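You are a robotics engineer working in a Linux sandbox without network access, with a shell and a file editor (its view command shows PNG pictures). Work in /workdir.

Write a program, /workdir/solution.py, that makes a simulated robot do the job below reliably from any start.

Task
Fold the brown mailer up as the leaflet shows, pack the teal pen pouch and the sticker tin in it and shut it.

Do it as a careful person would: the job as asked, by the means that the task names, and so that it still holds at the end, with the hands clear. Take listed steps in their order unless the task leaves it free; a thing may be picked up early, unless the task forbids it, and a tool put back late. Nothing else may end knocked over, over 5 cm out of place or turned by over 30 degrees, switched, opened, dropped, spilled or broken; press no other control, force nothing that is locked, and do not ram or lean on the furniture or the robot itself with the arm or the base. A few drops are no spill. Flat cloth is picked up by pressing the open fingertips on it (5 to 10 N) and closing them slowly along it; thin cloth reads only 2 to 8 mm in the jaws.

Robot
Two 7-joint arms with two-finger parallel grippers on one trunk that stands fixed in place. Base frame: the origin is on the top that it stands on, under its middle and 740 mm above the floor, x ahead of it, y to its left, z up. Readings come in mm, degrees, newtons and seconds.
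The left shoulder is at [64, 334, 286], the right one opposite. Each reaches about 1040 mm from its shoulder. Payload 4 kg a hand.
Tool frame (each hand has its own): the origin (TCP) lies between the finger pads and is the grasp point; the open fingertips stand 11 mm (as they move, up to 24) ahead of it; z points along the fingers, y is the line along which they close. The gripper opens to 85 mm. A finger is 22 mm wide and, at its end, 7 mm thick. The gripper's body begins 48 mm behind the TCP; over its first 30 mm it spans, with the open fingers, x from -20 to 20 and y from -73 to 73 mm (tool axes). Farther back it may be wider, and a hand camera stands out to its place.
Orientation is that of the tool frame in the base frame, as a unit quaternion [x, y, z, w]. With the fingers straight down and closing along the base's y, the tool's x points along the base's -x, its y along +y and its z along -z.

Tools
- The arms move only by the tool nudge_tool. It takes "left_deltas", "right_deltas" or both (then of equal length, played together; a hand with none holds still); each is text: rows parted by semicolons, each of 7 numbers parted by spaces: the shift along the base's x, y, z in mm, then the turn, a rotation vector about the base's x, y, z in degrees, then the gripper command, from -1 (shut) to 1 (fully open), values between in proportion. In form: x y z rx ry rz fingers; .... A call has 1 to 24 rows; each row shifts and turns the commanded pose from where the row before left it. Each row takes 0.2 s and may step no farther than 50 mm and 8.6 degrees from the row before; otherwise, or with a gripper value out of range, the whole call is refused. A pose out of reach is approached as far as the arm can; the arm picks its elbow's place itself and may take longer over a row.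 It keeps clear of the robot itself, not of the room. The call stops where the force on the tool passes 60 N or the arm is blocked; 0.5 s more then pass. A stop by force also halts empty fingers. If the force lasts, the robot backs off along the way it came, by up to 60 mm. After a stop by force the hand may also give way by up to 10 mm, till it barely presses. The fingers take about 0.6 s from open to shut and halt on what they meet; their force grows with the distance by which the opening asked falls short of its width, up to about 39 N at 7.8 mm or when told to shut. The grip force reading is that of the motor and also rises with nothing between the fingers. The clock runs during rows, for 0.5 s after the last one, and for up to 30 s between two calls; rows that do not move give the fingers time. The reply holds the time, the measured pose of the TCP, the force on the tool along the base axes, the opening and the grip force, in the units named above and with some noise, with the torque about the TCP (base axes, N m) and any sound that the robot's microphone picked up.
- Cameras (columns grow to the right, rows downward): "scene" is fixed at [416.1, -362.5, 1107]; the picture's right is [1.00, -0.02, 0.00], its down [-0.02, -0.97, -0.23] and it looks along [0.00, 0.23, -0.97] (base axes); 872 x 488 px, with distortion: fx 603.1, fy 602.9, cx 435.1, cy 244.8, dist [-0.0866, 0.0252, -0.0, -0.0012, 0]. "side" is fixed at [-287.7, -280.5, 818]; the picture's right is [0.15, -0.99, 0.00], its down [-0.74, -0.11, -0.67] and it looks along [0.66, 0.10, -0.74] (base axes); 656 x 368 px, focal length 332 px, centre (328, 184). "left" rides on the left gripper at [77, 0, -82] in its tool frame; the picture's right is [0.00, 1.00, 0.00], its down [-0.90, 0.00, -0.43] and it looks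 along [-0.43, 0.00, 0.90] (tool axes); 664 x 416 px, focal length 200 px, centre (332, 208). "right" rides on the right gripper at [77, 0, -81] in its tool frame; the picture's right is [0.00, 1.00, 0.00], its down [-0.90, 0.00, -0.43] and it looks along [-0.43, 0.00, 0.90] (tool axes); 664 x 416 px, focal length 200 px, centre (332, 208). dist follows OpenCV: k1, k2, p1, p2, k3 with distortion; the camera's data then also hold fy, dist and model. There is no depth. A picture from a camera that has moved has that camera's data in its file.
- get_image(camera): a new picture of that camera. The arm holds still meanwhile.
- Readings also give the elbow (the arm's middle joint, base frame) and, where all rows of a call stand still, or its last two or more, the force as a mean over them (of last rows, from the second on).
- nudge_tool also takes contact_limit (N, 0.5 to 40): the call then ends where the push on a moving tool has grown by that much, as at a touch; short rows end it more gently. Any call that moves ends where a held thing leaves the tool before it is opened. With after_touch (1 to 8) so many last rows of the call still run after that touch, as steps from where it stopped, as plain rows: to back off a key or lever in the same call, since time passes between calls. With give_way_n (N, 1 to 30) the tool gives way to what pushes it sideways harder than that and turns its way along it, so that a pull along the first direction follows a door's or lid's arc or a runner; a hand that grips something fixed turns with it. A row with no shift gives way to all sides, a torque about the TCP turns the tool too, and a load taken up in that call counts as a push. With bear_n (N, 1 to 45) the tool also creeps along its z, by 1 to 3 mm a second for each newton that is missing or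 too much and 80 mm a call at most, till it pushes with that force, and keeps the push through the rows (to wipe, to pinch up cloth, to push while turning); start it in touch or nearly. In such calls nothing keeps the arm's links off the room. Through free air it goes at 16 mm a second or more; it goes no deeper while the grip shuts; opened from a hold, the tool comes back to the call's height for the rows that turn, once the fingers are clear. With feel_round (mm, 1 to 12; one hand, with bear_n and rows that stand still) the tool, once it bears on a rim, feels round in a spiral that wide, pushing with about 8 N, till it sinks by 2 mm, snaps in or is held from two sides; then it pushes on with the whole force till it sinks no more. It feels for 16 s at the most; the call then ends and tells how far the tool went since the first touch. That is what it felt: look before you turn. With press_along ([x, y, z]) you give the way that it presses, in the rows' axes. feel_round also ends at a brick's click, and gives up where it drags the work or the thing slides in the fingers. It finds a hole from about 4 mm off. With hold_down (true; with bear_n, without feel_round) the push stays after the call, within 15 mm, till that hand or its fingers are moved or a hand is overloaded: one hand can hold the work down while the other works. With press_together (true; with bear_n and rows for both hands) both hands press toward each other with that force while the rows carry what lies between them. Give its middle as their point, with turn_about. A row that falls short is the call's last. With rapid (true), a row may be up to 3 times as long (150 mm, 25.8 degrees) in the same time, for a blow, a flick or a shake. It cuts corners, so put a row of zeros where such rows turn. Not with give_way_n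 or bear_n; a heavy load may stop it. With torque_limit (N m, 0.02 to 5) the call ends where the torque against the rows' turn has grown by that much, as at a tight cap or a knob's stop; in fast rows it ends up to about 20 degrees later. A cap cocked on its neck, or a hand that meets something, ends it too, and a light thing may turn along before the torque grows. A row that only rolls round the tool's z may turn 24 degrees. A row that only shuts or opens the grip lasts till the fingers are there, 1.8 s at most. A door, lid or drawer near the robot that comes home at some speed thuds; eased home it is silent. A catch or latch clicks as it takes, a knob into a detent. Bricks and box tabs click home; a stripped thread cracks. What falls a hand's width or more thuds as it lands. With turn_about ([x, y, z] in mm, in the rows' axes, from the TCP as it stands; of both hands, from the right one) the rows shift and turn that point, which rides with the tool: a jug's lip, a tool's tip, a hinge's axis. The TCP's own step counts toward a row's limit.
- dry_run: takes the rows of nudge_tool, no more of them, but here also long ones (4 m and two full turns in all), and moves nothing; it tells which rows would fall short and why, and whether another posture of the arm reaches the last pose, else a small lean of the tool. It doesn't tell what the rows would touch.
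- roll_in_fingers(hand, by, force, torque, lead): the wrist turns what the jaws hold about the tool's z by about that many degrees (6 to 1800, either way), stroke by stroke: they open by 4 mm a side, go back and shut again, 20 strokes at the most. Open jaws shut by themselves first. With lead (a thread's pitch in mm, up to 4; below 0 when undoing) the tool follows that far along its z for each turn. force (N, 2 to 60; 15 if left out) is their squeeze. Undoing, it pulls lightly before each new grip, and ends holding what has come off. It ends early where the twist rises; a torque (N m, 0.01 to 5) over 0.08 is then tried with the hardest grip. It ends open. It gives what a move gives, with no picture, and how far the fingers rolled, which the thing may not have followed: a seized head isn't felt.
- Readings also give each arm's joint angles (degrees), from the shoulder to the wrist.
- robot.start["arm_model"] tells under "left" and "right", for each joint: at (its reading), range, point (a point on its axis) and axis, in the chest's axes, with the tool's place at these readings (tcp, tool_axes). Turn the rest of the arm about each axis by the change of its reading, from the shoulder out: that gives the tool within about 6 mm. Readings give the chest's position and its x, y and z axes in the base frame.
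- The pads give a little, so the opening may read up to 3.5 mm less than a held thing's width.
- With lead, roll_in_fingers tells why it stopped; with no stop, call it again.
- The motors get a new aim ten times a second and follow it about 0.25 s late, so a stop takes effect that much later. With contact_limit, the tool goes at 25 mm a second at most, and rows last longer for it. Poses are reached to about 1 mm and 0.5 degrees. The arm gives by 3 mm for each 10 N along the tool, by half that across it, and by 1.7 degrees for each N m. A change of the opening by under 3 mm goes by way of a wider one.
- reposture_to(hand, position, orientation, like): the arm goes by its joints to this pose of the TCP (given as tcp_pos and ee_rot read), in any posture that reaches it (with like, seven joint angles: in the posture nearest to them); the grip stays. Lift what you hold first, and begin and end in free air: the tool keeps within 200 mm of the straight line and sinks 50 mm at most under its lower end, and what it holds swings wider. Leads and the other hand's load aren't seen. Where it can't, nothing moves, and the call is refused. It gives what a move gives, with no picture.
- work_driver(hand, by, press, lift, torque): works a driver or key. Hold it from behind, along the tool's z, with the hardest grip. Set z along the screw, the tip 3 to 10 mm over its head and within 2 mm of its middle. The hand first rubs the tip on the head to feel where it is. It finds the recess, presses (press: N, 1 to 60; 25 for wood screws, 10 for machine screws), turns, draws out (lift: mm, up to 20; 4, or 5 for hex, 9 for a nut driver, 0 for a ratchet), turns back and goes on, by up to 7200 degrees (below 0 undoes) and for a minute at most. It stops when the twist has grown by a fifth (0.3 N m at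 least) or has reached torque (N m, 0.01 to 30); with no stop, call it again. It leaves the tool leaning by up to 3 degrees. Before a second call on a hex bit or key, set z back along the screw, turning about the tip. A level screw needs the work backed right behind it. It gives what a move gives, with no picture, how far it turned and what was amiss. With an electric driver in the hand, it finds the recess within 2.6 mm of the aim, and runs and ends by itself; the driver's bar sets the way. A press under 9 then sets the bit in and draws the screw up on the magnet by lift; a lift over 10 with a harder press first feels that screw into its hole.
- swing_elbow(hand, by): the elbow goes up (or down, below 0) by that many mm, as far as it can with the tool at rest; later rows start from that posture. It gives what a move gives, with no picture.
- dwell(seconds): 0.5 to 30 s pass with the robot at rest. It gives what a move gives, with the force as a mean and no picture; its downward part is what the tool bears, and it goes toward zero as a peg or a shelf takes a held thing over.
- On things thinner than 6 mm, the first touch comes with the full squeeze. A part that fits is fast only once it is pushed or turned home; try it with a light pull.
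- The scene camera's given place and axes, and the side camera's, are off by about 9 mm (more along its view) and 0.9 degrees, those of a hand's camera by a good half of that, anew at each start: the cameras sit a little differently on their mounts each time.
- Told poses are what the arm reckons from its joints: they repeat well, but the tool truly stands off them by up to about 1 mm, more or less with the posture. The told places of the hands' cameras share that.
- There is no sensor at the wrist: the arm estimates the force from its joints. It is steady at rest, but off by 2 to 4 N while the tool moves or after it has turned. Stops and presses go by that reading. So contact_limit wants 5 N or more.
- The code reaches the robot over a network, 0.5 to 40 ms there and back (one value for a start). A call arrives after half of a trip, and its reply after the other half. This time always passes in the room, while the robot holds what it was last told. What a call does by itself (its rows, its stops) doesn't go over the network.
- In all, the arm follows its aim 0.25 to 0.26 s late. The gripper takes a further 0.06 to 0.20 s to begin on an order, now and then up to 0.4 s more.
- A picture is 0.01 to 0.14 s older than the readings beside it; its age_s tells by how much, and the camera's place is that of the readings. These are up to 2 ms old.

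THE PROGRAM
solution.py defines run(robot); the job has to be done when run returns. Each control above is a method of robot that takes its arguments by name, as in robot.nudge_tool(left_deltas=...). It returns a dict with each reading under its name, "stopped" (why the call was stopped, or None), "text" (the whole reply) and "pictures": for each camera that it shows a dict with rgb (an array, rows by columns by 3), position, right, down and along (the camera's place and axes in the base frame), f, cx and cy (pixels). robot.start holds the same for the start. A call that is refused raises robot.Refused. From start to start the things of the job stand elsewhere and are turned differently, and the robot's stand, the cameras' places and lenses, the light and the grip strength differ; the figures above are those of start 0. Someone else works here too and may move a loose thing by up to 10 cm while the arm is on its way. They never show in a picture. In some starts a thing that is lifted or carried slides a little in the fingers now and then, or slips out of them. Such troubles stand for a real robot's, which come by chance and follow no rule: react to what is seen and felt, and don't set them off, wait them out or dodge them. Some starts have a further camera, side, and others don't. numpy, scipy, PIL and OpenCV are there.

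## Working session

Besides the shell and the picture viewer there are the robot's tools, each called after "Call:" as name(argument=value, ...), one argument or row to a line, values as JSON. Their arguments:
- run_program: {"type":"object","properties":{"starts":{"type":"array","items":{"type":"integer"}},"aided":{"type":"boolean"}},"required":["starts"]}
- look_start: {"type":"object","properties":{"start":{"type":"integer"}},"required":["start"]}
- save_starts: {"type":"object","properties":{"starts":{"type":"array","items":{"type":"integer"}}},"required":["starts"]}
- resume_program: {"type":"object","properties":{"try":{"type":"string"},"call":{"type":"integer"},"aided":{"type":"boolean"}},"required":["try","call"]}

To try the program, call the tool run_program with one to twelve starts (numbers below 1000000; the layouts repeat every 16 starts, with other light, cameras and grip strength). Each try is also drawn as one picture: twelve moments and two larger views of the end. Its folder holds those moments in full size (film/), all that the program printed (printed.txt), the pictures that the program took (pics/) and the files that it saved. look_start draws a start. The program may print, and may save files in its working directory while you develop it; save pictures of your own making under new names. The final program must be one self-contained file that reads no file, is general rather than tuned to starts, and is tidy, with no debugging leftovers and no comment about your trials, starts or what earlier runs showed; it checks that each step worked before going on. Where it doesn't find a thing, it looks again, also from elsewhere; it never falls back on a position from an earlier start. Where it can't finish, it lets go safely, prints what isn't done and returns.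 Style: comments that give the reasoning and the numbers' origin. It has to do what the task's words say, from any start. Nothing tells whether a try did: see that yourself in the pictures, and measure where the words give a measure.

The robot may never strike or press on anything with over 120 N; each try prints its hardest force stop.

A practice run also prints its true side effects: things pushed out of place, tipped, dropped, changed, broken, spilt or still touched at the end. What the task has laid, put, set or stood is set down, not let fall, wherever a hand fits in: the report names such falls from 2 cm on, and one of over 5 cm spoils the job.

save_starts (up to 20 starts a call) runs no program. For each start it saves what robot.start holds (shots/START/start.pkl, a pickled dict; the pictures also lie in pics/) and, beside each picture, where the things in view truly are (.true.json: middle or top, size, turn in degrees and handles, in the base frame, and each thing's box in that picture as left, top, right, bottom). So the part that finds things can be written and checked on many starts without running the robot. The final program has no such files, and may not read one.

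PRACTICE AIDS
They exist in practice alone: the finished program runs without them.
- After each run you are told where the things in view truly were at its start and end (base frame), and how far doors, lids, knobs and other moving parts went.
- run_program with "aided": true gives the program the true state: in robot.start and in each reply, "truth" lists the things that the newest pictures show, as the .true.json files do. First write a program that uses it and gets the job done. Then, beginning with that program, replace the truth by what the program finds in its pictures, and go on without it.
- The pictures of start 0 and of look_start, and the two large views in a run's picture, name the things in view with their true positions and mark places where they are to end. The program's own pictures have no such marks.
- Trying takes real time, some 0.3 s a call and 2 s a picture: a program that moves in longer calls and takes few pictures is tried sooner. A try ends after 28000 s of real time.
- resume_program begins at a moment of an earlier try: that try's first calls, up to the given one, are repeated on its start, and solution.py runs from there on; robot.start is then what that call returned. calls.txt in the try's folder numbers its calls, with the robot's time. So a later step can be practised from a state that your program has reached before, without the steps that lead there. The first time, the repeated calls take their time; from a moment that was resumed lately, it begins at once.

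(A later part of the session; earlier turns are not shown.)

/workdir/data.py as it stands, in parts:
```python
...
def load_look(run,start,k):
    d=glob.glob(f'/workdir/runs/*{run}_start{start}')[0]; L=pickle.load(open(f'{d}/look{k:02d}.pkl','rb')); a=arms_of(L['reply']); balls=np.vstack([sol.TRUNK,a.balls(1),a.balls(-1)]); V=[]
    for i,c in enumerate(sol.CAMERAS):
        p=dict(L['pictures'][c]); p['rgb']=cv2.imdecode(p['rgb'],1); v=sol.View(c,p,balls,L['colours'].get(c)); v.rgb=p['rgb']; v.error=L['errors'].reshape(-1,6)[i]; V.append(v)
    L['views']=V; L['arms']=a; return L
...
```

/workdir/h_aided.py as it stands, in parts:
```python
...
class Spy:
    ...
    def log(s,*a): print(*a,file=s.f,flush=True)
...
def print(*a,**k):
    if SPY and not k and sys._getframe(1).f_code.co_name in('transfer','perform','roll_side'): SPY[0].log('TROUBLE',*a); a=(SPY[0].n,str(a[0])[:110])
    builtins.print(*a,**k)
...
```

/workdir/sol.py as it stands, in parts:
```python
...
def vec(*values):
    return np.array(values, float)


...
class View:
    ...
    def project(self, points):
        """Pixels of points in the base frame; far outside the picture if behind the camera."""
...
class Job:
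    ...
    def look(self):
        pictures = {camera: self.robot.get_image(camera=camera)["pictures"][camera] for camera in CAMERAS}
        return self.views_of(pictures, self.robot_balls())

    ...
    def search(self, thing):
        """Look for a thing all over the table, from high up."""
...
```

```bash
cd /workdir && W=110 ./lg 040 11 245 290 | grep -v ^LOOK| sed 's/roll_side>//;s/fold_other_side>//' | cut -c1-62; echo; W=100 ./lg 040 9 376 400| cut -c1-110; cat > film.py <<'E'
"film.py RUN START look... : crops of the three cameras around the box"
from data import *
from sol import *
import sys
rows=[]
for a in sys.argv[2:]:
    st,k=map(int,a.split(':')); L=load_look(sys.argv[1],st,k); row=[]
    for v in L['views']:
        if v.camera=='scene': c=v.project(vec(*L['place'][:2],35)); row.append(cv2.resize(cv2.getRectSubPix(v.rgb,(290,250),tuple(c)),(348,300)))
        else: row.append(cv2.resize(v.rgb,(479,300)))
    rows.append(np.hstack(row))
cv2.imwrite('v/a.png',np.vstack(rows)[...,::-1])
E
python3 film.py 040 11:35 11:36 11:37 9:51
```

```text
245 414s pinch l[141 -12 130] F[-3 -3 -1] w0 r*[-95 -5 31] F[-
246 416s pinch l[141 -12 130] F[-3 -3 -1] w0 r*[-94 -5 29] F[-
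247 417s perform>fold_other_side l[141 -12 130] F[-3 -3 -0] w0
248 420s go>travel l*[248 -3 100] F[-2 -2 -1] w0 r[-94 -5 29] 
252 422s lift_flap>sweep l*[247 7 0] F[-2 -1 -0] w0 r[-93 -7 2
253 423s lift_flap>sweep l*[241 7 0] F[9 -2 6] w0 r[-94 -8 29]
254 425s lift_flap>sweep l*[206 -0 53] F[-1 -1 -0] w0 r[-95 -8
255 427s bend_side>lift_flap l*[246 -3 76] F[-2 -3 -2] w0 r[-9
259 428s lift_flap>sweep l*[247 7 0] F[-2 -2 -1] w0 r[-93 -7 2
260 430s lift_flap>sweep l*[239 7 0] F[7 -3 4] w0 r[-94 -7 29]
261 432s lift_flap>sweep l*[202 0 51] F[-0 -1 -0] w0 r[-94 -7 
262 437s bend_side l*[59 1 44] F[-3 -3 3] w0 r[-94 -7 29] F[-3
263 440s bend_side l*[178 -5 154] F[-3 -2 -0] w85 r[-93 -7 29]
267 444s lock_side l*[196 -4 56] F[-3 -2 -1] w58 r[-93 -6 29] 
268 447s lock_side l*[79 -4 55] F[-2 -2 0] w58 r[-93 -6 29] F[
269 451s lock_side l*[77 -6 32] F[-0 -2 2] w49 r[-93 -6 29] F[
270 453s lock_side l*[91 -7 17] F[-4 -3 7] w22 r[-94 -6 29] F[
271 455s lock_side l*[93 -7 18] F[-1 -3 -1] w18 r[-94 -6 29] F
272 456s lock_side l*[95 -7 11] F[-4 -1 0] w37 r[-93 -6 29] F[
273 457s lock_side l*[95 -6 78] F[-2 -3 -1] w36 r[-93 -6 29] F
274 458s lock_side>press l*[93 -6 77] F[-3 -2 0] w0 r[-93 -6 2
275 460s lock_side>press l*[87 -6 67] F[-1 1 27] w0 r[-93 -6 2
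276 461s lock_side l*[93 -6 140] F[-3 -2 -1] w0 r[-93 -6 29] F
280 464s lock_side l*[197 -4 56] F[-2 -2 -0] w58 r[-93 -6 29] 
281 466s lock_side l*[80 -4 55] F[-0 -2 0] w58 r[-93 -6 29] F[
282 470s lock_side l*[74 -6 38] F[-5 -0 9] w56 r[-94 -6 29] F[
283 472s lock_side l*[97 -6 9] F[0 -4 -1] w10 r[-94 -6 29] F[-
284 474s lock_side l*[97 -6 10] F[0 -3 -1] w9 r[-94 -6 28] F[-
285 474s lock_side l*[95 -6 11] F[-3 -3 -1] w36 r[-94 -6 28] F
286 476s lock_side l*[96 -6 77] F[-3 -3 0] w36 r[-93 -6 29] F[
287 476s lock_side>press l*[93 -6 77] F[-3 -3 0] w0 r[-93 -6 2
288 478s lock_side>press l*[88 -6 67] F[-3 1 28] w0 r[-93 -6 2
289 480s lock_side l*[94 -6 139] F[-3 -3 -1] w0 r[-93 -6 29] F

376 632s perform>fold_wings l[130 -138 133] F[0 0 3] w0 r*[-30 10 175] F[3 0 -1] w0
LOOK 50 [ 320 -170  101] moved 7 err [-2.1 -1.2  0.9] back=88(88) lid=58(56) tuck=29(30) w+=88(91) w
===== shut the lid
PLAN -1[ 319 -170  101]
380 636s go>travel l[126 -143 134] F[0 1 3] w0 r*[-10 -22 181] F[2 0 0] w50
381 642s go>travel l*[131 73 152] F[2 -1 2] w0 r[-10 -22 181] F[3 0 0] w50
382 646s go>travel l*[14 84 170] F[2 1 1] w80 r[-10 -22 181] F[2 0 0] w50
LOOK 51 [ 322 -169  100] moved 5 err [0.8 0.3 0.2] 
386 647s perform>shut_lid l*[14 85 39] F[1 2 2] w80 r[-11 -19 181] F[2 0 1] w50
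387 648s perform>shut_lid l*[14 73 39] F[1 3 -0] w80 r[-11 -19 181] F[2 0 1] w50
388 652s perform>shut_lid l[15 75 40] F[1 6 -0] w80 r*[-10 -18 112] F[1 -4 1] w42
389 654s perform>shut_lid l[14 78 40] F[1 9 -1] w80 r*[-11 -30 93] F[1 -7 7] w42
390 656s perform>shut_lid l[15 72 40] F[2 0 -0] w80 r*[-9 -48 83] F[3 0 1] w66
391 658s perform>shut_lid l[14 72 40] F[2 -0 -1] w80 r*[-10 -52 65] F[3 0 8] w66
392 659s perform>shut_lid l*[14 89 39] F[1 -1 1] w80 r*[-10 -51 123] F[3 0 -1] w66
393 660s perform>shut_lid l*[15 89 130] F[3 -0 1] w80 r[-10 -51 122] F[3 0 -1] w66
394 664s go>travel l[15 89 130] F[2 -0 1] w80 r*[-141 -10 130] F[4 1 -1] w0
395 669s go>travel l*[136 -7 130] F[3 1 3] w0 r[-140 -10 130] F[4 1 -1] w0
396 670s go>travel l*[140 -11 131] F[3 2 1] w0 r[-140 -10 130] F[4 1 -1] w0
LOOK 52 [ 322 -169  100] moved 0 err [1.1 1.3 0.1] 
TROUBLE shut the lid: the box does not look as it should
400 678s recover>let_go l*[140 -11 131] F[2 2 2] w24 r*[-140 -10 130] F[4 1 -1] w24
```

View /workdir/v/a.png

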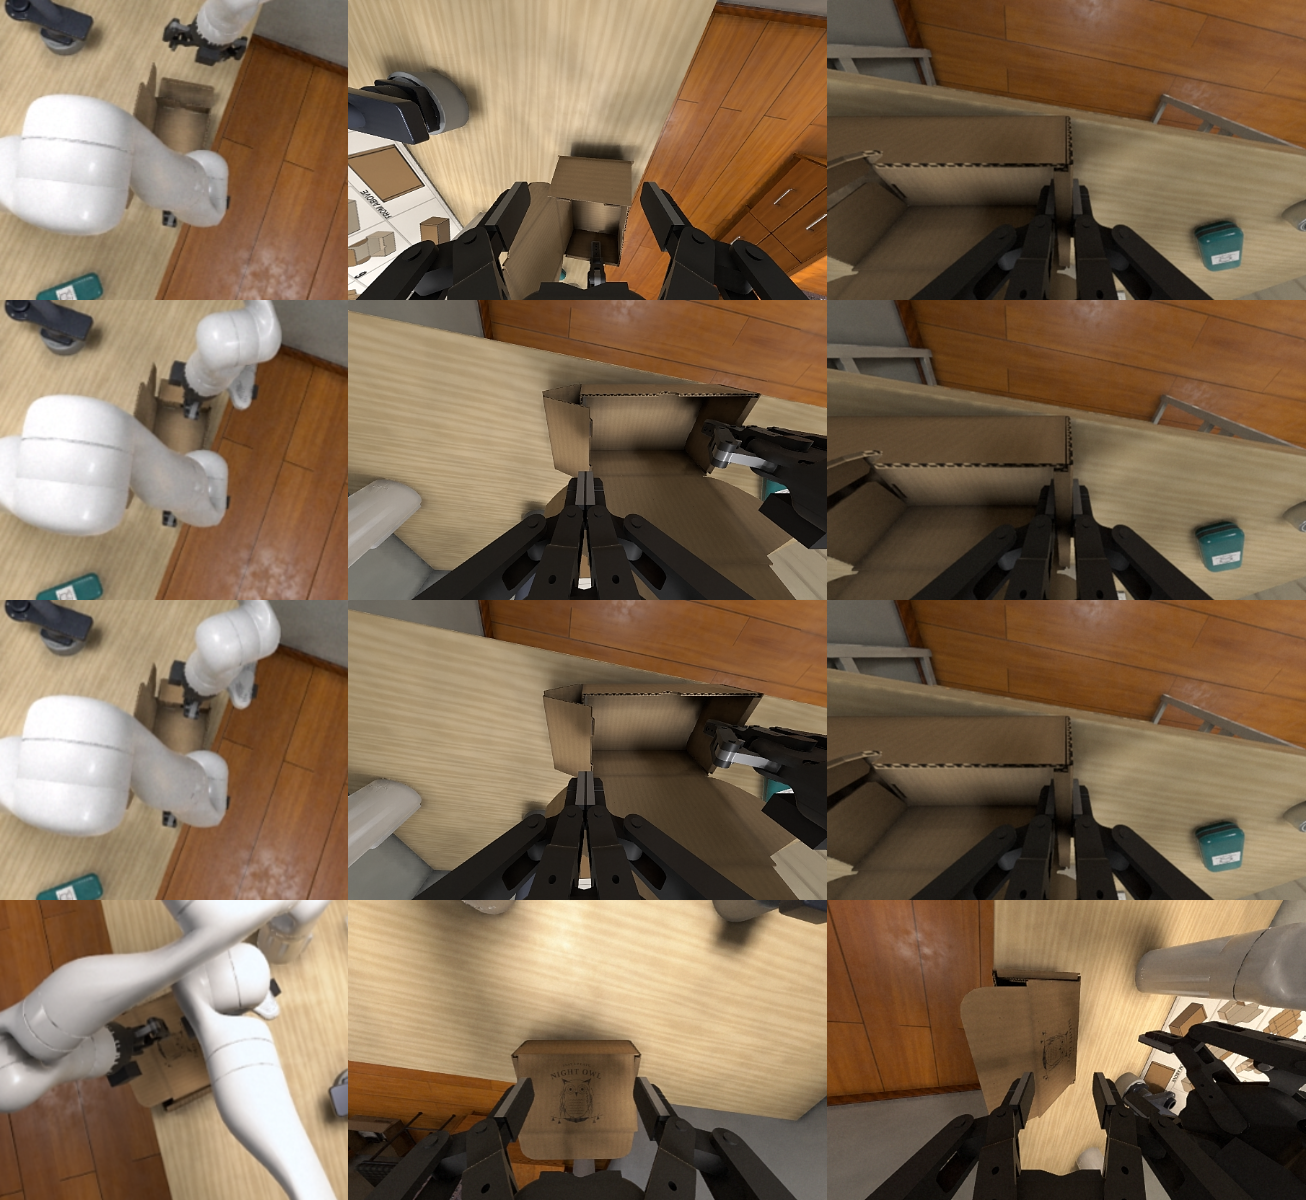

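```bash
cd /workdir && cat > tr.py <<'E'
"tr.py RUN func first,last : the moving hand's trace in each visit of a function"
import sys,glob,re
run,fn,a,b=sys.argv[1],sys.argv[2],*map(int,sys.argv[3].split(','))
for f in sorted(glob.glob(f'/workdir/runs/{run}_start*/log.txt')):
    seq=[]; err=''
    for l in list(open(f))+['x x x']:
        if l[0].isdigit() and fn in l.split()[2]: seq.append(l); continue
        if seq:
            h=re.search(r' ([lr])\*',seq[min(a,len(seq)-1)])[1]
            print(f.split('start')[1][:-8],seq[0].split()[0],h,err,' | '.join(re.search(h+r'\*?\[(.*?w\d+)',s)[1].replace('] F[',' F').replace(']','') for s in seq[a:b+1]),''.join(seq).count('click')*'C'); seq=[]
        m=re.search(r'err (\[.*?\])',l)
        if m: err=re.sub(r'\s+',' ',m[1])
E
python3 tr.py 040 lock_side 2,4; python3 tr.py 040 shut_lid 2,5
```

```text
1 167 r [-2.6 2. -0.1] -77 -7 32 F-0 -1 3 w49 | -97 -8 15 F-6 -4 12 w10 | -97 -8 15 F-1 -2 -1 w10 CC
1 222 l [ 0.1 -1.4 0. ] 78 -5 32 F5 3 4 w49 | 97 -5 14 F5 5 8 w9 | 97 -5 14 F1 2 0 w10 CC
109 173 r [-2.7 -2.1 0.1] -76 -5 32 F-0 -5 -1 w49 | -94 -5 15 F2 -1 6 w9 | -94 -5 14 F-1 -4 -4 w9 CC
109 229 l [-0.5 -0.6 -0.2] 77 -5 32 F5 3 -3 w49 | 95 -5 15 F4 2 8 w9 | 95 -5 14 F3 5 -2 w9 CC
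11 212 r [-0.6 -1.9 0.4] -77 -8 32 F0 -4 2 w49 | -96 -8 15 F-0 -1 10 w9 | -96 -8 15 F0 -2 0 w10 CC
11 267 l [-0.8 -1.9 -0.6] 77 -6 32 F-0 -2 2 w49 | 91 -7 17 F-4 -3 7 w22 | 93 -7 18 F-1 -3 -1 w18 
11 280 l [-0.9 -2.4 -0.5] 74 -6 38 F-5 -0 9 w56 | 97 -6 9 F0 -4 -1 w10 | 97 -6 10 F0 -3 -1 w9 
11 293 l [-1. -2.1 0. ] 78 -6 30 F-2 -2 0 w48 | 96 -6 10 F-1 -3 -0 w9 | 96 -6 10 F-1 -2 -0 w9 
11 306 l [-1.1 -2.2 -0.1] 78 -6 29 F-2 -2 -1 w48 | 96 -6 9 F-1 -2 -0 w9 | 96 -6 9 F-1 -2 -0 w9 
11 319 l [-1.3 -2.8 0. ] 79 -6 29 F-1 -2 -0 w48 | 97 -7 8 F0 -3 0 w9 | 97 -7 9 F-0 -3 -2 w9 
11 350 l [-0.3 -1.8 0.2] 77 -4 31 F-2 -3 1 w48 | 91 -5 11 F-1 -2 -1 w16 | 95 -5 12 F0 -2 -0 w9 
11 364 l [-1. -2.2 0.2] 77 -4 33 F1 -3 2 w49 | 96 -5 13 F2 -2 4 w9 | 96 -5 12 F2 -2 2 w9 
11 377 l [-1. -2.2 -0. ] 78 -4 31 F-2 -2 0 w48 | 97 -4 12 F-0 -3 -1 w9 | 97 -4 12 F-4 -3 -2 w9 
11 390 l [-1.3 -2.5 -0.1] 78 -4 31 F-2 -3 1 w49 | 97 -5 11 F-2 -3 -0 w9 | 97 -5 10 F-1 -2 -1 w9 
11 403 l [-0.9 -2.8 -0.2] 78 -4 30 F-2 -2 -0 w49 | 97 -4 10 F-1 -3 -0 w9 | 97 -5 10 F-2 -3 -1 w9 
11 416 l [-0.8 -2.7 -0.4] 78 -4 29 F-1 -2 -1 w49 | 98 -4 10 F-0 -3 -2 w10 | 98 -4 10 F1 -2 -1 w9 
11 448 l [-0.7 -1.9 0.2] 78 -6 32 F-2 -2 -1 w49 | 96 -5 11 F-3 -4 -2 w9 | 96 -5 11 F-2 -3 -1 w9 
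11 461 l [-1. -1.9 0.1] 78 -5 34 F1 -1 1 w60 | 84 -6 26 F-17 -2 11 w56 | 83 -6 26 F-4 -2 -2 w57 
111 196 l [ 0.1 1.1 -0. ] 76 -5 31 F-0 1 -0 w48 | 96 -6 15 F1 1 7 w9 | 96 -5 15 F-1 2 -3 w10 CC
111 251 r [-0. 1.1 -0. ] -77 -5 30 F-1 -5 4 w48 | -95 -5 12 F4 -4 8 w9 | -95 -5 12 F3 -4 3 w14 CC
2 244 l [-2.1 -2.3 0.2] 77 -5 31 F5 -8 -3 w49 | 90 -6 18 F-6 -5 12 w25 | 92 -7 19 F4 -7 -4 w19 
2 257 l [-1.5 -1.5 0.1] 77 -5 30 F2 -9 -4 w47 | 96 -6 13 F3 -8 3 w10 | 96 -6 13 F3 -8 -5 w10 CC
2 299 r [-1.5 0.1 -0.2] -75 -6 31 F-4 5 5 w49 | -90 -5 16 F-2 3 8 w20 | -93 -5 16 F-8 3 4 w9 CC
5 165 r [ 0.6 -0.3 0.1] -77 -4 32 F2 -2 7 w49 | -95 -5 15 F2 0 14 w9 | -96 -5 15 F3 -1 4 w9 CC
5 220 l [ 1.7 -0.1 0.6] 77 -5 31 F2 3 -1 w49 | 96 -6 14 F4 6 6 w10 | 96 -6 14 F2 5 -4 w14 CC
6 192 l [ 0.5 -0.5 0. ] 78 -5 31 F-3 -1 1 w49 | 95 -6 14 F-5 1 6 w9 | 95 -6 14 F-4 -0 -1 w9 CC
6 247 r [ 0.7 -1.4 -0.2] -76 -5 31 F1 -1 -1 w49 | -94 -6 13 F1 -0 6 w9 | -94 -5 13 F2 -1 -3 w9 CC
8 210 l [-3.4 0.2 -0.5] 77 -7 32 F-1 2 6 w49 | 92 -9 18 F-6 5 23 w20 | 95 -10 20 F3 -1 1 w10 CC
8 265 r [-1. 0.5 0.1] -77 -5 32 F-3 -2 1 w49 | -95 -6 16 F-5 2 11 w9 | -96 -6 16 F-2 -0 -1 w9 CC
9 196 r [-2.6 0.4 0.3] -77 -5 31 F5 0 0 w49 | -91 -6 18 F8 1 15 w22 | -94 -7 18 F-2 -1 -1 w13 
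9 209 r [-2.8 1.9 0.7] -78 -5 30 F2 -2 1 w48 | -96 -5 12 F2 -2 6 w10 | -96 -5 11 F5 -2 -0 w10 CC
9 265 l [-0.3 -2.3 -0.1] 78 -5 32 F5 -1 4 w49 | 98 -5 14 F6 2 10 w9 | 98 -5 14 F2 3 1 w10 CC
1 343 r [0.5 0.8 0.2] -11 -18 111 F0 -6 2 w42 | -10 -26 91 F0 -5 4 w42 | -10 -48 83 F-2 -2 4 w66 | -10 -52 64 F0 -2 5 w66 
109 348 r [ 0.1 -0.4 -0.2] -10 -19 108 F-4 -10 -1 w42 | -9 -26 90 F-2 -6 -0 w42 | -9 -48 83 F-0 -2 -0 w66 | -9 -51 64 F-1 -4 3 w66 
111 371 r [0.4 1. 0.2] -10 -19 107 F-1 -11 4 w42 | -10 -26 92 F2 -10 4 w42 | -10 -47 82 F0 -3 4 w66 | -10 -51 63 F0 -4 6 w66 
2 432 l [ 0.2 0.2 -0. ] 9 -19 109 F1 -11 -3 w43 | 10 -26 91 F-1 -10 -0 w43 | 10 -48 82 F-0 -7 -4 w65 | 9 -51 63 F0 -7 -0 w66 
5 339 r [ 1.3 0.6 -0.1] -10 -18 109 F2 -4 6 w42 | -10 -26 90 F4 -4 7 w42 | -10 -48 82 F1 -1 6 w66 | -11 -51 62 F2 -1 8 w66 
6 403 l [-0.1 0.8 -0.7] 10 -18 109 F-1 -4 2 w42 | 10 -26 91 F-1 -4 3 w42 | 10 -48 82 F-1 1 -0 w65 | 10 -51 63 F-1 1 4 w65 
8 453 l [0.6 0.5 0.1] 10 -17 111 F-1 -3 3 w42 | 10 -26 91 F-4 0 6 w42 | 10 -47 82 F-1 2 4 w65 | 10 -50 63 F-1 4 4 w65 
9 386 r [0.8 0.3 0.2] -10 -18 112 F1 -4 1 w42 | -11 -30 93 F1 -7 7 w42 | -9 -48 83 F3 0 1 w66 | -10 -52 65 F3 0 8 w66 
9 415 r [ 1. 0.3 -0.5] -10 -23 97 F1 -7 1 w43 | -11 -29 93 F1 -8 6 w43 | -11 -48 82 F4 1 0 w66 | -11 -50 65 F2 2 11 w67 
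9 444 r [ 1. 0.6 -0.5] -11 -23 95 F2 -5 0 w43 | -11 -28 94 F0 -6 8 w43 | -11 -48 83 F2 -0 -0 w65 | -11 -50 66 F3 1 7 w66 
```

```bash
cd /workdir && ls && wc -l src/*.py
```

```text
__pycache__
data.py
dev.py
ed.py
fake.py
film.py
h_aided.py
h_resume.py
h_survey.py
kin.py
lg
lib.py
lo
mk
pics
pr
rooms.pkl
rooms2.pkl
runs
shots
smoke.py
sol.py
solution.py
src
start0
steps.py
t1.py
t2.py
tr.py
v
viz.py
x.py
  126 src/10_base.py
  100 src/20_blank.py
  156 src/30_arms.py
  238 src/40_vision.py
  183 src/45_track.py
  236 src/50_plan.py
  300 src/60_stages.py
  497 src/70_job.py
 1836 total
```

```bash
cd /workdir && cat src/10_base.py src/20_blank.py src/30_arms.py
```

```text
"""Fold a roll-end mailer from its flat blank, pack a pouch and a tin, and shut it.

Card springs back, so every crease is overfolded until it stays near its final angle.
The work is cut into stages. Each is a list of hand moves written in the box's own frame;
a planner picks a place on the table where the stage suits the arms and the room, the box
is moved there, and the hand cameras measure the box's place and creases before and after.

Units are mm, degrees, newtons and seconds. Box frame: the origin is under the middle of
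the floor panel, u runs along the box, v towards the lid, z up. The box is worked with its
lid towards the robot, so side +1 (+u) belongs to the left arm and side -1 to the right.
"""
import re
from collections import namedtuple
from contextlib import suppress

import cv2
import numpy as np
from scipy import ndimage
from scipy.spatial.transform import Rotation

# ---------------------------------------------------------------------------- geometry

X, Y, Z = np.eye(3)
SIDES = (1, -1)
ARM = {1: "left", -1: "right"}


class Trouble(Exception):
    """A step did not work; the caller may try it again or give up."""


def vec(*values):
    return np.array(values, float)


def sin(degrees):
    return np.sin(np.radians(degrees))


def cos(degrees):
    return np.cos(np.radians(degrees))


def atan2(y, x):
    return np.degrees(np.arctan2(y, x))


def wrap(degrees):
    return (degrees + 180) % 360 - 180


def norm(v):
    return np.sqrt(np.einsum("...i,...i", v, v))


def unit(v):
    return v / np.maximum(norm(v), 1e-9)[..., None]


def rot(axis, degrees):
    return Rotation.from_rotvec(unit(axis) * degrees, degrees=True).as_matrix()


def span(first, last, step):
    """Evenly spaced values after `first` up to `last`, at most `step` apart."""
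    return np.linspace(first, last, max(1, int(np.ceil(abs(last - first) / step))) + 1)[1:]


def grid(*axes):
    """Every combination of the axes' values, one per row."""
    return np.stack(np.meshgrid(*axes, indexing="ij"), -1).reshape(-1, len(axes)).astype(float)


def placed(points, place):
    """Points (n, 3) of a thing that stands at place = (x, y, yaw), or at each of many places."""
    x, y, yaw = np.moveaxis(np.asarray(place, float), -1, 0)[..., None]
    u, v, z = np.asarray(points, float).T
    c, s = cos(yaw), sin(yaw)
    return np.stack(np.broadcast_arrays(x + c * u - s * v, y + s * u + c * v, z), -1)


def local(points, place):
    """The inverse of `placed`, for one place."""
    return (points - vec(place[0], place[1], 0)) @ rot(Z, place[2])


def tool_axes(z, x):
    """Tool orientation with the fingers along z and the camera on the side of x."""
    z = unit(z)
    x = unit(x - z * (x @ z))
    return np.c_[x, np.cross(z, x), z]


def tip_length(opening):
    """Fingertips ahead of the TCP: they swing on 57 mm links, from 24 shut to 11 open."""
    return np.sqrt(57.15 ** 2 - (opening / 2 - 5.5) ** 2) - 32.9


class Pose(namedtuple("Pose", "p R w")):
    """A hand's TCP, orientation and opening."""

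    def jaws(self, opening):
        return self._replace(w=opening)

    def raised(self, height):
        return self._replace(p=self.p + height * Z)

    def drawn(self, distance):
        """Drawn back along the fingers."""
        return self._replace(p=self.p - distance * self.R[:, 2])

    def at(self, place):
        """From the frame of a thing at `place` to the base frame."""
        return Pose(placed([self.p], place)[0], rot(Z, place[2]) @ self.R, self.w)

    def seen_from(self, place):
        return Pose(local(self.p, place), rot(Z, -place[2]) @ self.R, self.w)


def tip(u, v, z, cam=-90, lean=0, tilt=0, w=0, point=(0, 0)):
    """The pose that puts the middle of the fingertips, or `point` beside it (tool x, y), at
    u, v, z. The camera is on the side `cam`; the wrist leans towards -v and tilts towards +u."""
    R = rot(X, lean) @ rot(Y, tilt) @ tool_axes(-Z, vec(cos(cam), sin(cam), 0))
    return Pose(vec(u, v, z) - R @ vec(*point, tip_length(w)), R, w)


# ---------------------------------------------------------------------------- the mailer

# The die cut, measured on the flat blank. Creases lie in the middle of the 3 mm card.
HALF_CARD = 1.5
WALL_V, EAR_U, SIDE_U, WING_U = 56.6, 95, 98.3, 87  # creases, from the middle of the floor
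WALL, LID = 62.9, 108.8  # height of a wall, depth of the lid
RIM_V = WALL_V + WALL
EAR_END, SIDE_END = 146, 230

Panel = namedtuple("Panel", "parent outward crease outline")


def die_cut():
    """The panels by name, parents first. Outlines run along the cut edges and the creases."""
    def both_halves(half):
        return [(-u, v) for u, v in half[::-1]] + half

    notch = [(10 * sin(a), -RIM_V + 10 * cos(a)) for a in (15, 50, 90)]
    ear = [(EAR_U, 59.5), (EAR_END, 59.5), (EAR_END, 102), (120, 115.5), (EAR_U, 117.5)]
    wing = [(WING_U, 122), (104, 127), (120, 138), (133, 154), (141, 172), (141, 207),
            (WING_U, 225)]
    inner = [(168.1, 54), (SIDE_END, 51), (SIDE_END, 38), (232, 37), (232, 22), (SIDE_END, 21)]
    tuck_v = RIM_V + LID
    panels = {
        # The floor's angle is to the table: the lid's weight can tip it up about its back edge.
        "floor": Panel(None, -Y, -WALL_V, both_halves([(SIDE_U, -WALL_V), (SIDE_U, WALL_V)])),
        "front": Panel("floor", -Y, WALL_V,
                       both_halves(notch + [(EAR_U, -RIM_V), (EAR_U, -WALL_V)])),
        "back": Panel("floor", Y, WALL_V, both_halves([(EAR_U, WALL_V), (EAR_U, RIM_V)])),
        "lid": Panel("back", Y, RIM_V, both_halves([(WING_U, RIM_V), (WING_U, tuck_v)])),
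        "tuck": Panel("lid", Y, tuck_v,
                      both_halves([(83, tuck_v), (83, 266), (80, 276), (73, 283), (63, 286)])),
    }
    for s in SIDES:
        for name, parent, crease, outline in (
                ("front ear", "front", EAR_U, [(u, -v) for u, v in ear]),
                ("back ear", "back", EAR_U, ear),
                ("wing", "lid", WING_U, wing),
                ("outer", "floor", SIDE_U, [(SIDE_U, -58), (161.3, -58), (161.3, 58), (SIDE_U, 58)]),
                ("top", ("outer", s), 161.3, [(161.3, -58), (168.1, -58), (168.1, 58), (161.3, 58)]),
                ("inner", ("top", s), 168.1, inner + [(u, -v) for u, v in inner[::-1]])):
            panels[name, s] = Panel(parent, s * X, crease, [(s * u, v) for u, v in outline])
    return panels


PANELS = die_cut()
NAMES = list(PANELS)
FLAT = dict.fromkeys(NAMES, 0.0)


def label_map():
    """Each square mm of the flat blank, at [v + 300, u + 300], holds its panel's number."""
    labels = np.full((600, 600), -1, np.int32)
    for number, panel in enumerate(PANELS.values()):
        cv2.fillPoly(labels, [np.int32(np.round(panel.outline)) + 300], number)
    return labels


LABELS = label_map()


def panel_at(points):
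    column, row = np.moveaxis(np.clip(points[..., :2] + 300.5, 0, 599).astype(int), -1, 0)
    return LABELS[row, column]


def edge_samples(pitch=7):
    """Points along all panel outlines: panel number, place and outward direction."""
    samples = []
    for number, panel in enumerate(PANELS.values()):
        corners = np.c_[panel.outline, np.full(len(panel.outline), HALF_CARD)]
        sense = np.sign(cv2.contourArea(np.float32(panel.outline), True))
        for a, b in zip(corners, np.roll(corners, -1, 0)):
            count = int(round(norm(b - a) / pitch))
            samples += [(number, a + (b - a) * (k + 0.5) / count, sense * unit(np.cross(b - a, Z)))
                        for k in range(count)]
    return map(np.array, zip(*samples))


EDGE_PANEL, EDGE_POINT, EDGE_OUT = edge_samples()
EDGE_NEXT = panel_at(EDGE_POINT + 3 * EDGE_OUT)  # the panel across a crease or slit, else -1


def panel_frames(folds):
    """Rotations and shifts that take the panels from the flat blank to the folded box."""
    frames = {None: (np.eye(3), np.zeros(3))}
    for name, panel in PANELS.items():
        R, t = frames[panel.parent]
        turn = rot(np.cross(panel.outward, Z), folds[name])
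        pivot = panel.crease * panel.outward + HALF_CARD * Z
        frames[name] = R @ turn, t + R @ (pivot - turn @ pivot)
    return [np.array([frames[name][k] for name in NAMES]) for k in (0, 1)]


def box_edges(folds):
    """The edge samples of the folded box, in the box frame."""
    R, t = panel_frames(folds)
    return np.einsum("nij,nj->ni", R[EDGE_PANEL], EDGE_POINT) + t[EDGE_PANEL]


# ---------------------------------------------------------------------------- the arms

# Lengths between shoulder, elbow, wrist and TCP, from the robot's arm model.
UPPER_ARM, FOREARM, HAND = 421, 314, 310
SHOULDER = {side: vec(60, side * 330, 286) for side in SIDES}
PAD = 11  # half the width of a finger


def hand_balls(opening):
    """Balls (x, y, z, radius; tool frame) that cover a hand. The last one is the wrist."""
    end = tip_length(opening)
    finger = [(opening / 2 + 4, end - 10, 12), (opening / 2 + 6, end - 30, 14),
              (0.4 * opening + 18, end - 55, 20), (opening / 8 + 40, -60, 23)]
    camera_and_mounts = [(80, 0, -100, 29), (-40, 0, -104, 24), (50, 0, -170, 42)]
    body = [(0, 0, -82, 39), (0, 0, -130, 42), (0, 0, -190, 46), (0, 0, -250, 46),
            (0, 0, -HAND, 52)]
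    fingers = [(0, side * y, z, radius) for side in SIDES for y, z, radius in finger]
    return np.array(fingers + camera_and_mounts + body, float)


def hand_shape(pose):
    """Centres and radii of the balls of a hand at `pose`."""
    balls = hand_balls(pose.w)
    return pose.p + balls[:, :3] @ pose.R.T, balls[:, 3]


def upright_elbow(side, wrist):
    """The elbow when it is in the vertical plane through shoulder and wrist."""
    reach = np.clip(norm(wrist - SHOULDER[side]), 150, UPPER_ARM + FOREARM - 1)[..., None]
    along = unit(wrist - SHOULDER[side])
    up = unit(Z - along * along[..., 2:])
    ahead = (UPPER_ARM ** 2 - FOREARM ** 2 + reach ** 2) / (2 * reach)
    return SHOULDER[side] + ahead * along + np.sqrt(UPPER_ARM ** 2 - ahead ** 2) * up


class Arms:
    """Turns paths of poses into rows for nudge_tool and keeps track of the commanded poses."""

    def __init__(self, robot):
        self.robot = robot
        self.reply = robot.start
        self.aim = {side: self.pose(side) for side in SIDES}
        self.clicks = 0

    def read(self, side, name):
        return np.array(self.reply[f"{ARM[side]}_{name}"], float)

    def pose(self, side):
        R = Rotation.from_quat(self.read(side, "ee_rot")).as_matrix()
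        return Pose(self.read(side, "tcp_pos"), R, float(np.clip(self.read(side, "width"), 0, 85)))

    def holds(self, side):
        """Whether the fingers are shut on something thicker than card."""
        return self.aim[side].w == 0 and self.read(side, "width") > 25

    def balls(self, side):
        """Balls (x, y, z, radius) that cover an arm as it stands, with what it holds."""
        pose, elbow = self.pose(side), self.read(side, "elbow")
        centres, radii = hand_shape(pose)
        balls = [np.c_[centres, radii], ball_chain(centres[-1], elbow, 50),
                 ball_chain(elbow, SHOULDER[side], 58)]
        if self.holds(side):
            balls.append(ball_chain(*(pose.p + pose.R @ vec(x, 0, 20) for x in (-45, 45)), 30))
        return np.vstack(balls)

    def note(self, reply):
        self.reply = reply
        self.clicks += str(reply.get("heard", "")).count("click")

    def sync(self, *sides):
        for side in sides:
            self.aim[side] = self.pose(side).jaws(self.aim[side].w)

    def wait(self, seconds):
        self.note(self.robot.dwell(seconds=seconds))

    def rows(self, paths, step, turn):
        """Cut equally long paths into rows, so that the hands pass their waypoints together."""
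        rows, here = [], {side: self.aim[side] for side in paths}
        for poses in zip(*paths.values()):
            goal = dict(zip(paths, poses))
            shift = {s: goal[s].p - here[s].p for s in goal}
            twist = {s: Rotation.from_matrix(goal[s].R @ here[s].R.T).as_rotvec(degrees=True)
                     for s in goal}
            count = max(1, *(max(norm(shift[s]) / step, norm(twist[s]) / turn) for s in goal))
            rows += [{s: Pose(here[s].p + part * shift[s],
                              rot(twist[s], part * norm(twist[s])) @ here[s].R, goal[s].w)
                      for s in goal} for part in span(0, 1, 1.001 / count)]
            here = goal
        return rows

    def send(self, rows, **options):
        """One call of nudge_tool. Returns why it ended early, if it did."""
        for side in rows[0]:
            lines = []
            for pose in (row[side] for row in rows):
                twist = Rotation.from_matrix(pose.R @ self.aim[side].R.T).as_rotvec(degrees=True)
                numbers = *(pose.p - self.aim[side].p), *twist, np.clip(pose.w / 42.5 - 1, -1, 1)
                lines.append(" ".join(f"{number:.4f}" for number in numbers))
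                self.aim[side] = pose
            options[f"{ARM[side]}_deltas"] = "; ".join(lines)
        self.note(self.robot.nudge_tool(**options))
        why = self.reply["stopped"] or "".join(
            f"{key}: {value}" for key, value in self.reply.items() if "out of reach" in key)
        if why:
            self.sync(*SIDES)  # after a stop the robot aims both hands at where they are
        return why

    def move(self, paths, step=40, turn=8):
        """Follow {side: [Pose, ...]} at `step` mm and `turn` degrees a row at most."""
        rows, stops = self.rows(paths, step, turn), 0
        while rows:
            others = {side: self.aim[side] for side in SIDES if side not in rows[0]}
            why = self.send(rows[:24])
            if not why:
                rows = rows[24:]
                continue
            last = int((re.findall(r"row (\d+)", why) or [min(24, len(rows))])[0]) - 1
            miss = max(norm(self.aim[side].p - pose.p) for side, pose in rows[last].items())
            stops += 1
            # Two stops are harmless: a row that falls just short, and "the held thing left",
            # which card also sets off when it springs from a finger that only pushed it.
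            if "out of reach" in why and miss < 15 and stops < 8:
                rows[last] = {side: self.aim[side] if f"{ARM[side]} hand" in why else pose
                              for side, pose in rows[last].items()}
            elif "held thing left" not in why or stops >= 8:
                raise Trouble(why)
            # The other hand gets its aim back, so that it keeps pressing.
            rest = [{**others, **row} for row in rows[last:]]
            rows = self.rows({side: [row[side] for row in rest] for side in SIDES}, 49, 8.5)

    def raise_elbow(self, side):
        """Near its joints' limits an arm swings its elbow out sideways, where walls may be."""
        sag = upright_elbow(side, self.pose(side).drawn(HAND).p)[2] - self.read(side, "elbow")[2]
        if sag > 30:
            self.note(self.robot.swing_elbow(hand=ARM[side], by=float(sag)))

    def unfold(self, poses):
        """From any start, rise above the leaflet and go by the joints to {side: pose}, in the
        posture with the elbow up and the last joint in mid range."""
        def high(side):
            out = (self.aim[side].p - SHOULDER[side])[:2]
            x, y = SHOULDER[side][:2] + out * min(1, 520 / norm(out))
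            return self.aim[side]._replace(p=vec(x, y, 380))

        self.move({side: [high(side)] for side in SIDES})
        for side in sorted(SIDES, key=lambda s: s * self.aim[s].p[1]):  # the inner hand first
            heading = atan2(*(poses[side].p - SHOULDER[side])[1::-1])
            first_axis = self.robot.start["arm_model"][ARM[side]]["axis"][0]
            self.note(self.robot.reposture_to(
                hand=ARM[side], position=poses[side].p.tolist(),
                orientation=Rotation.from_matrix(poses[side].R).as_quat().tolist(),
                like=[float(heading * first_axis[2]), 10, 0, 80, 0, 90, 0]))
            self.sync(side)
```

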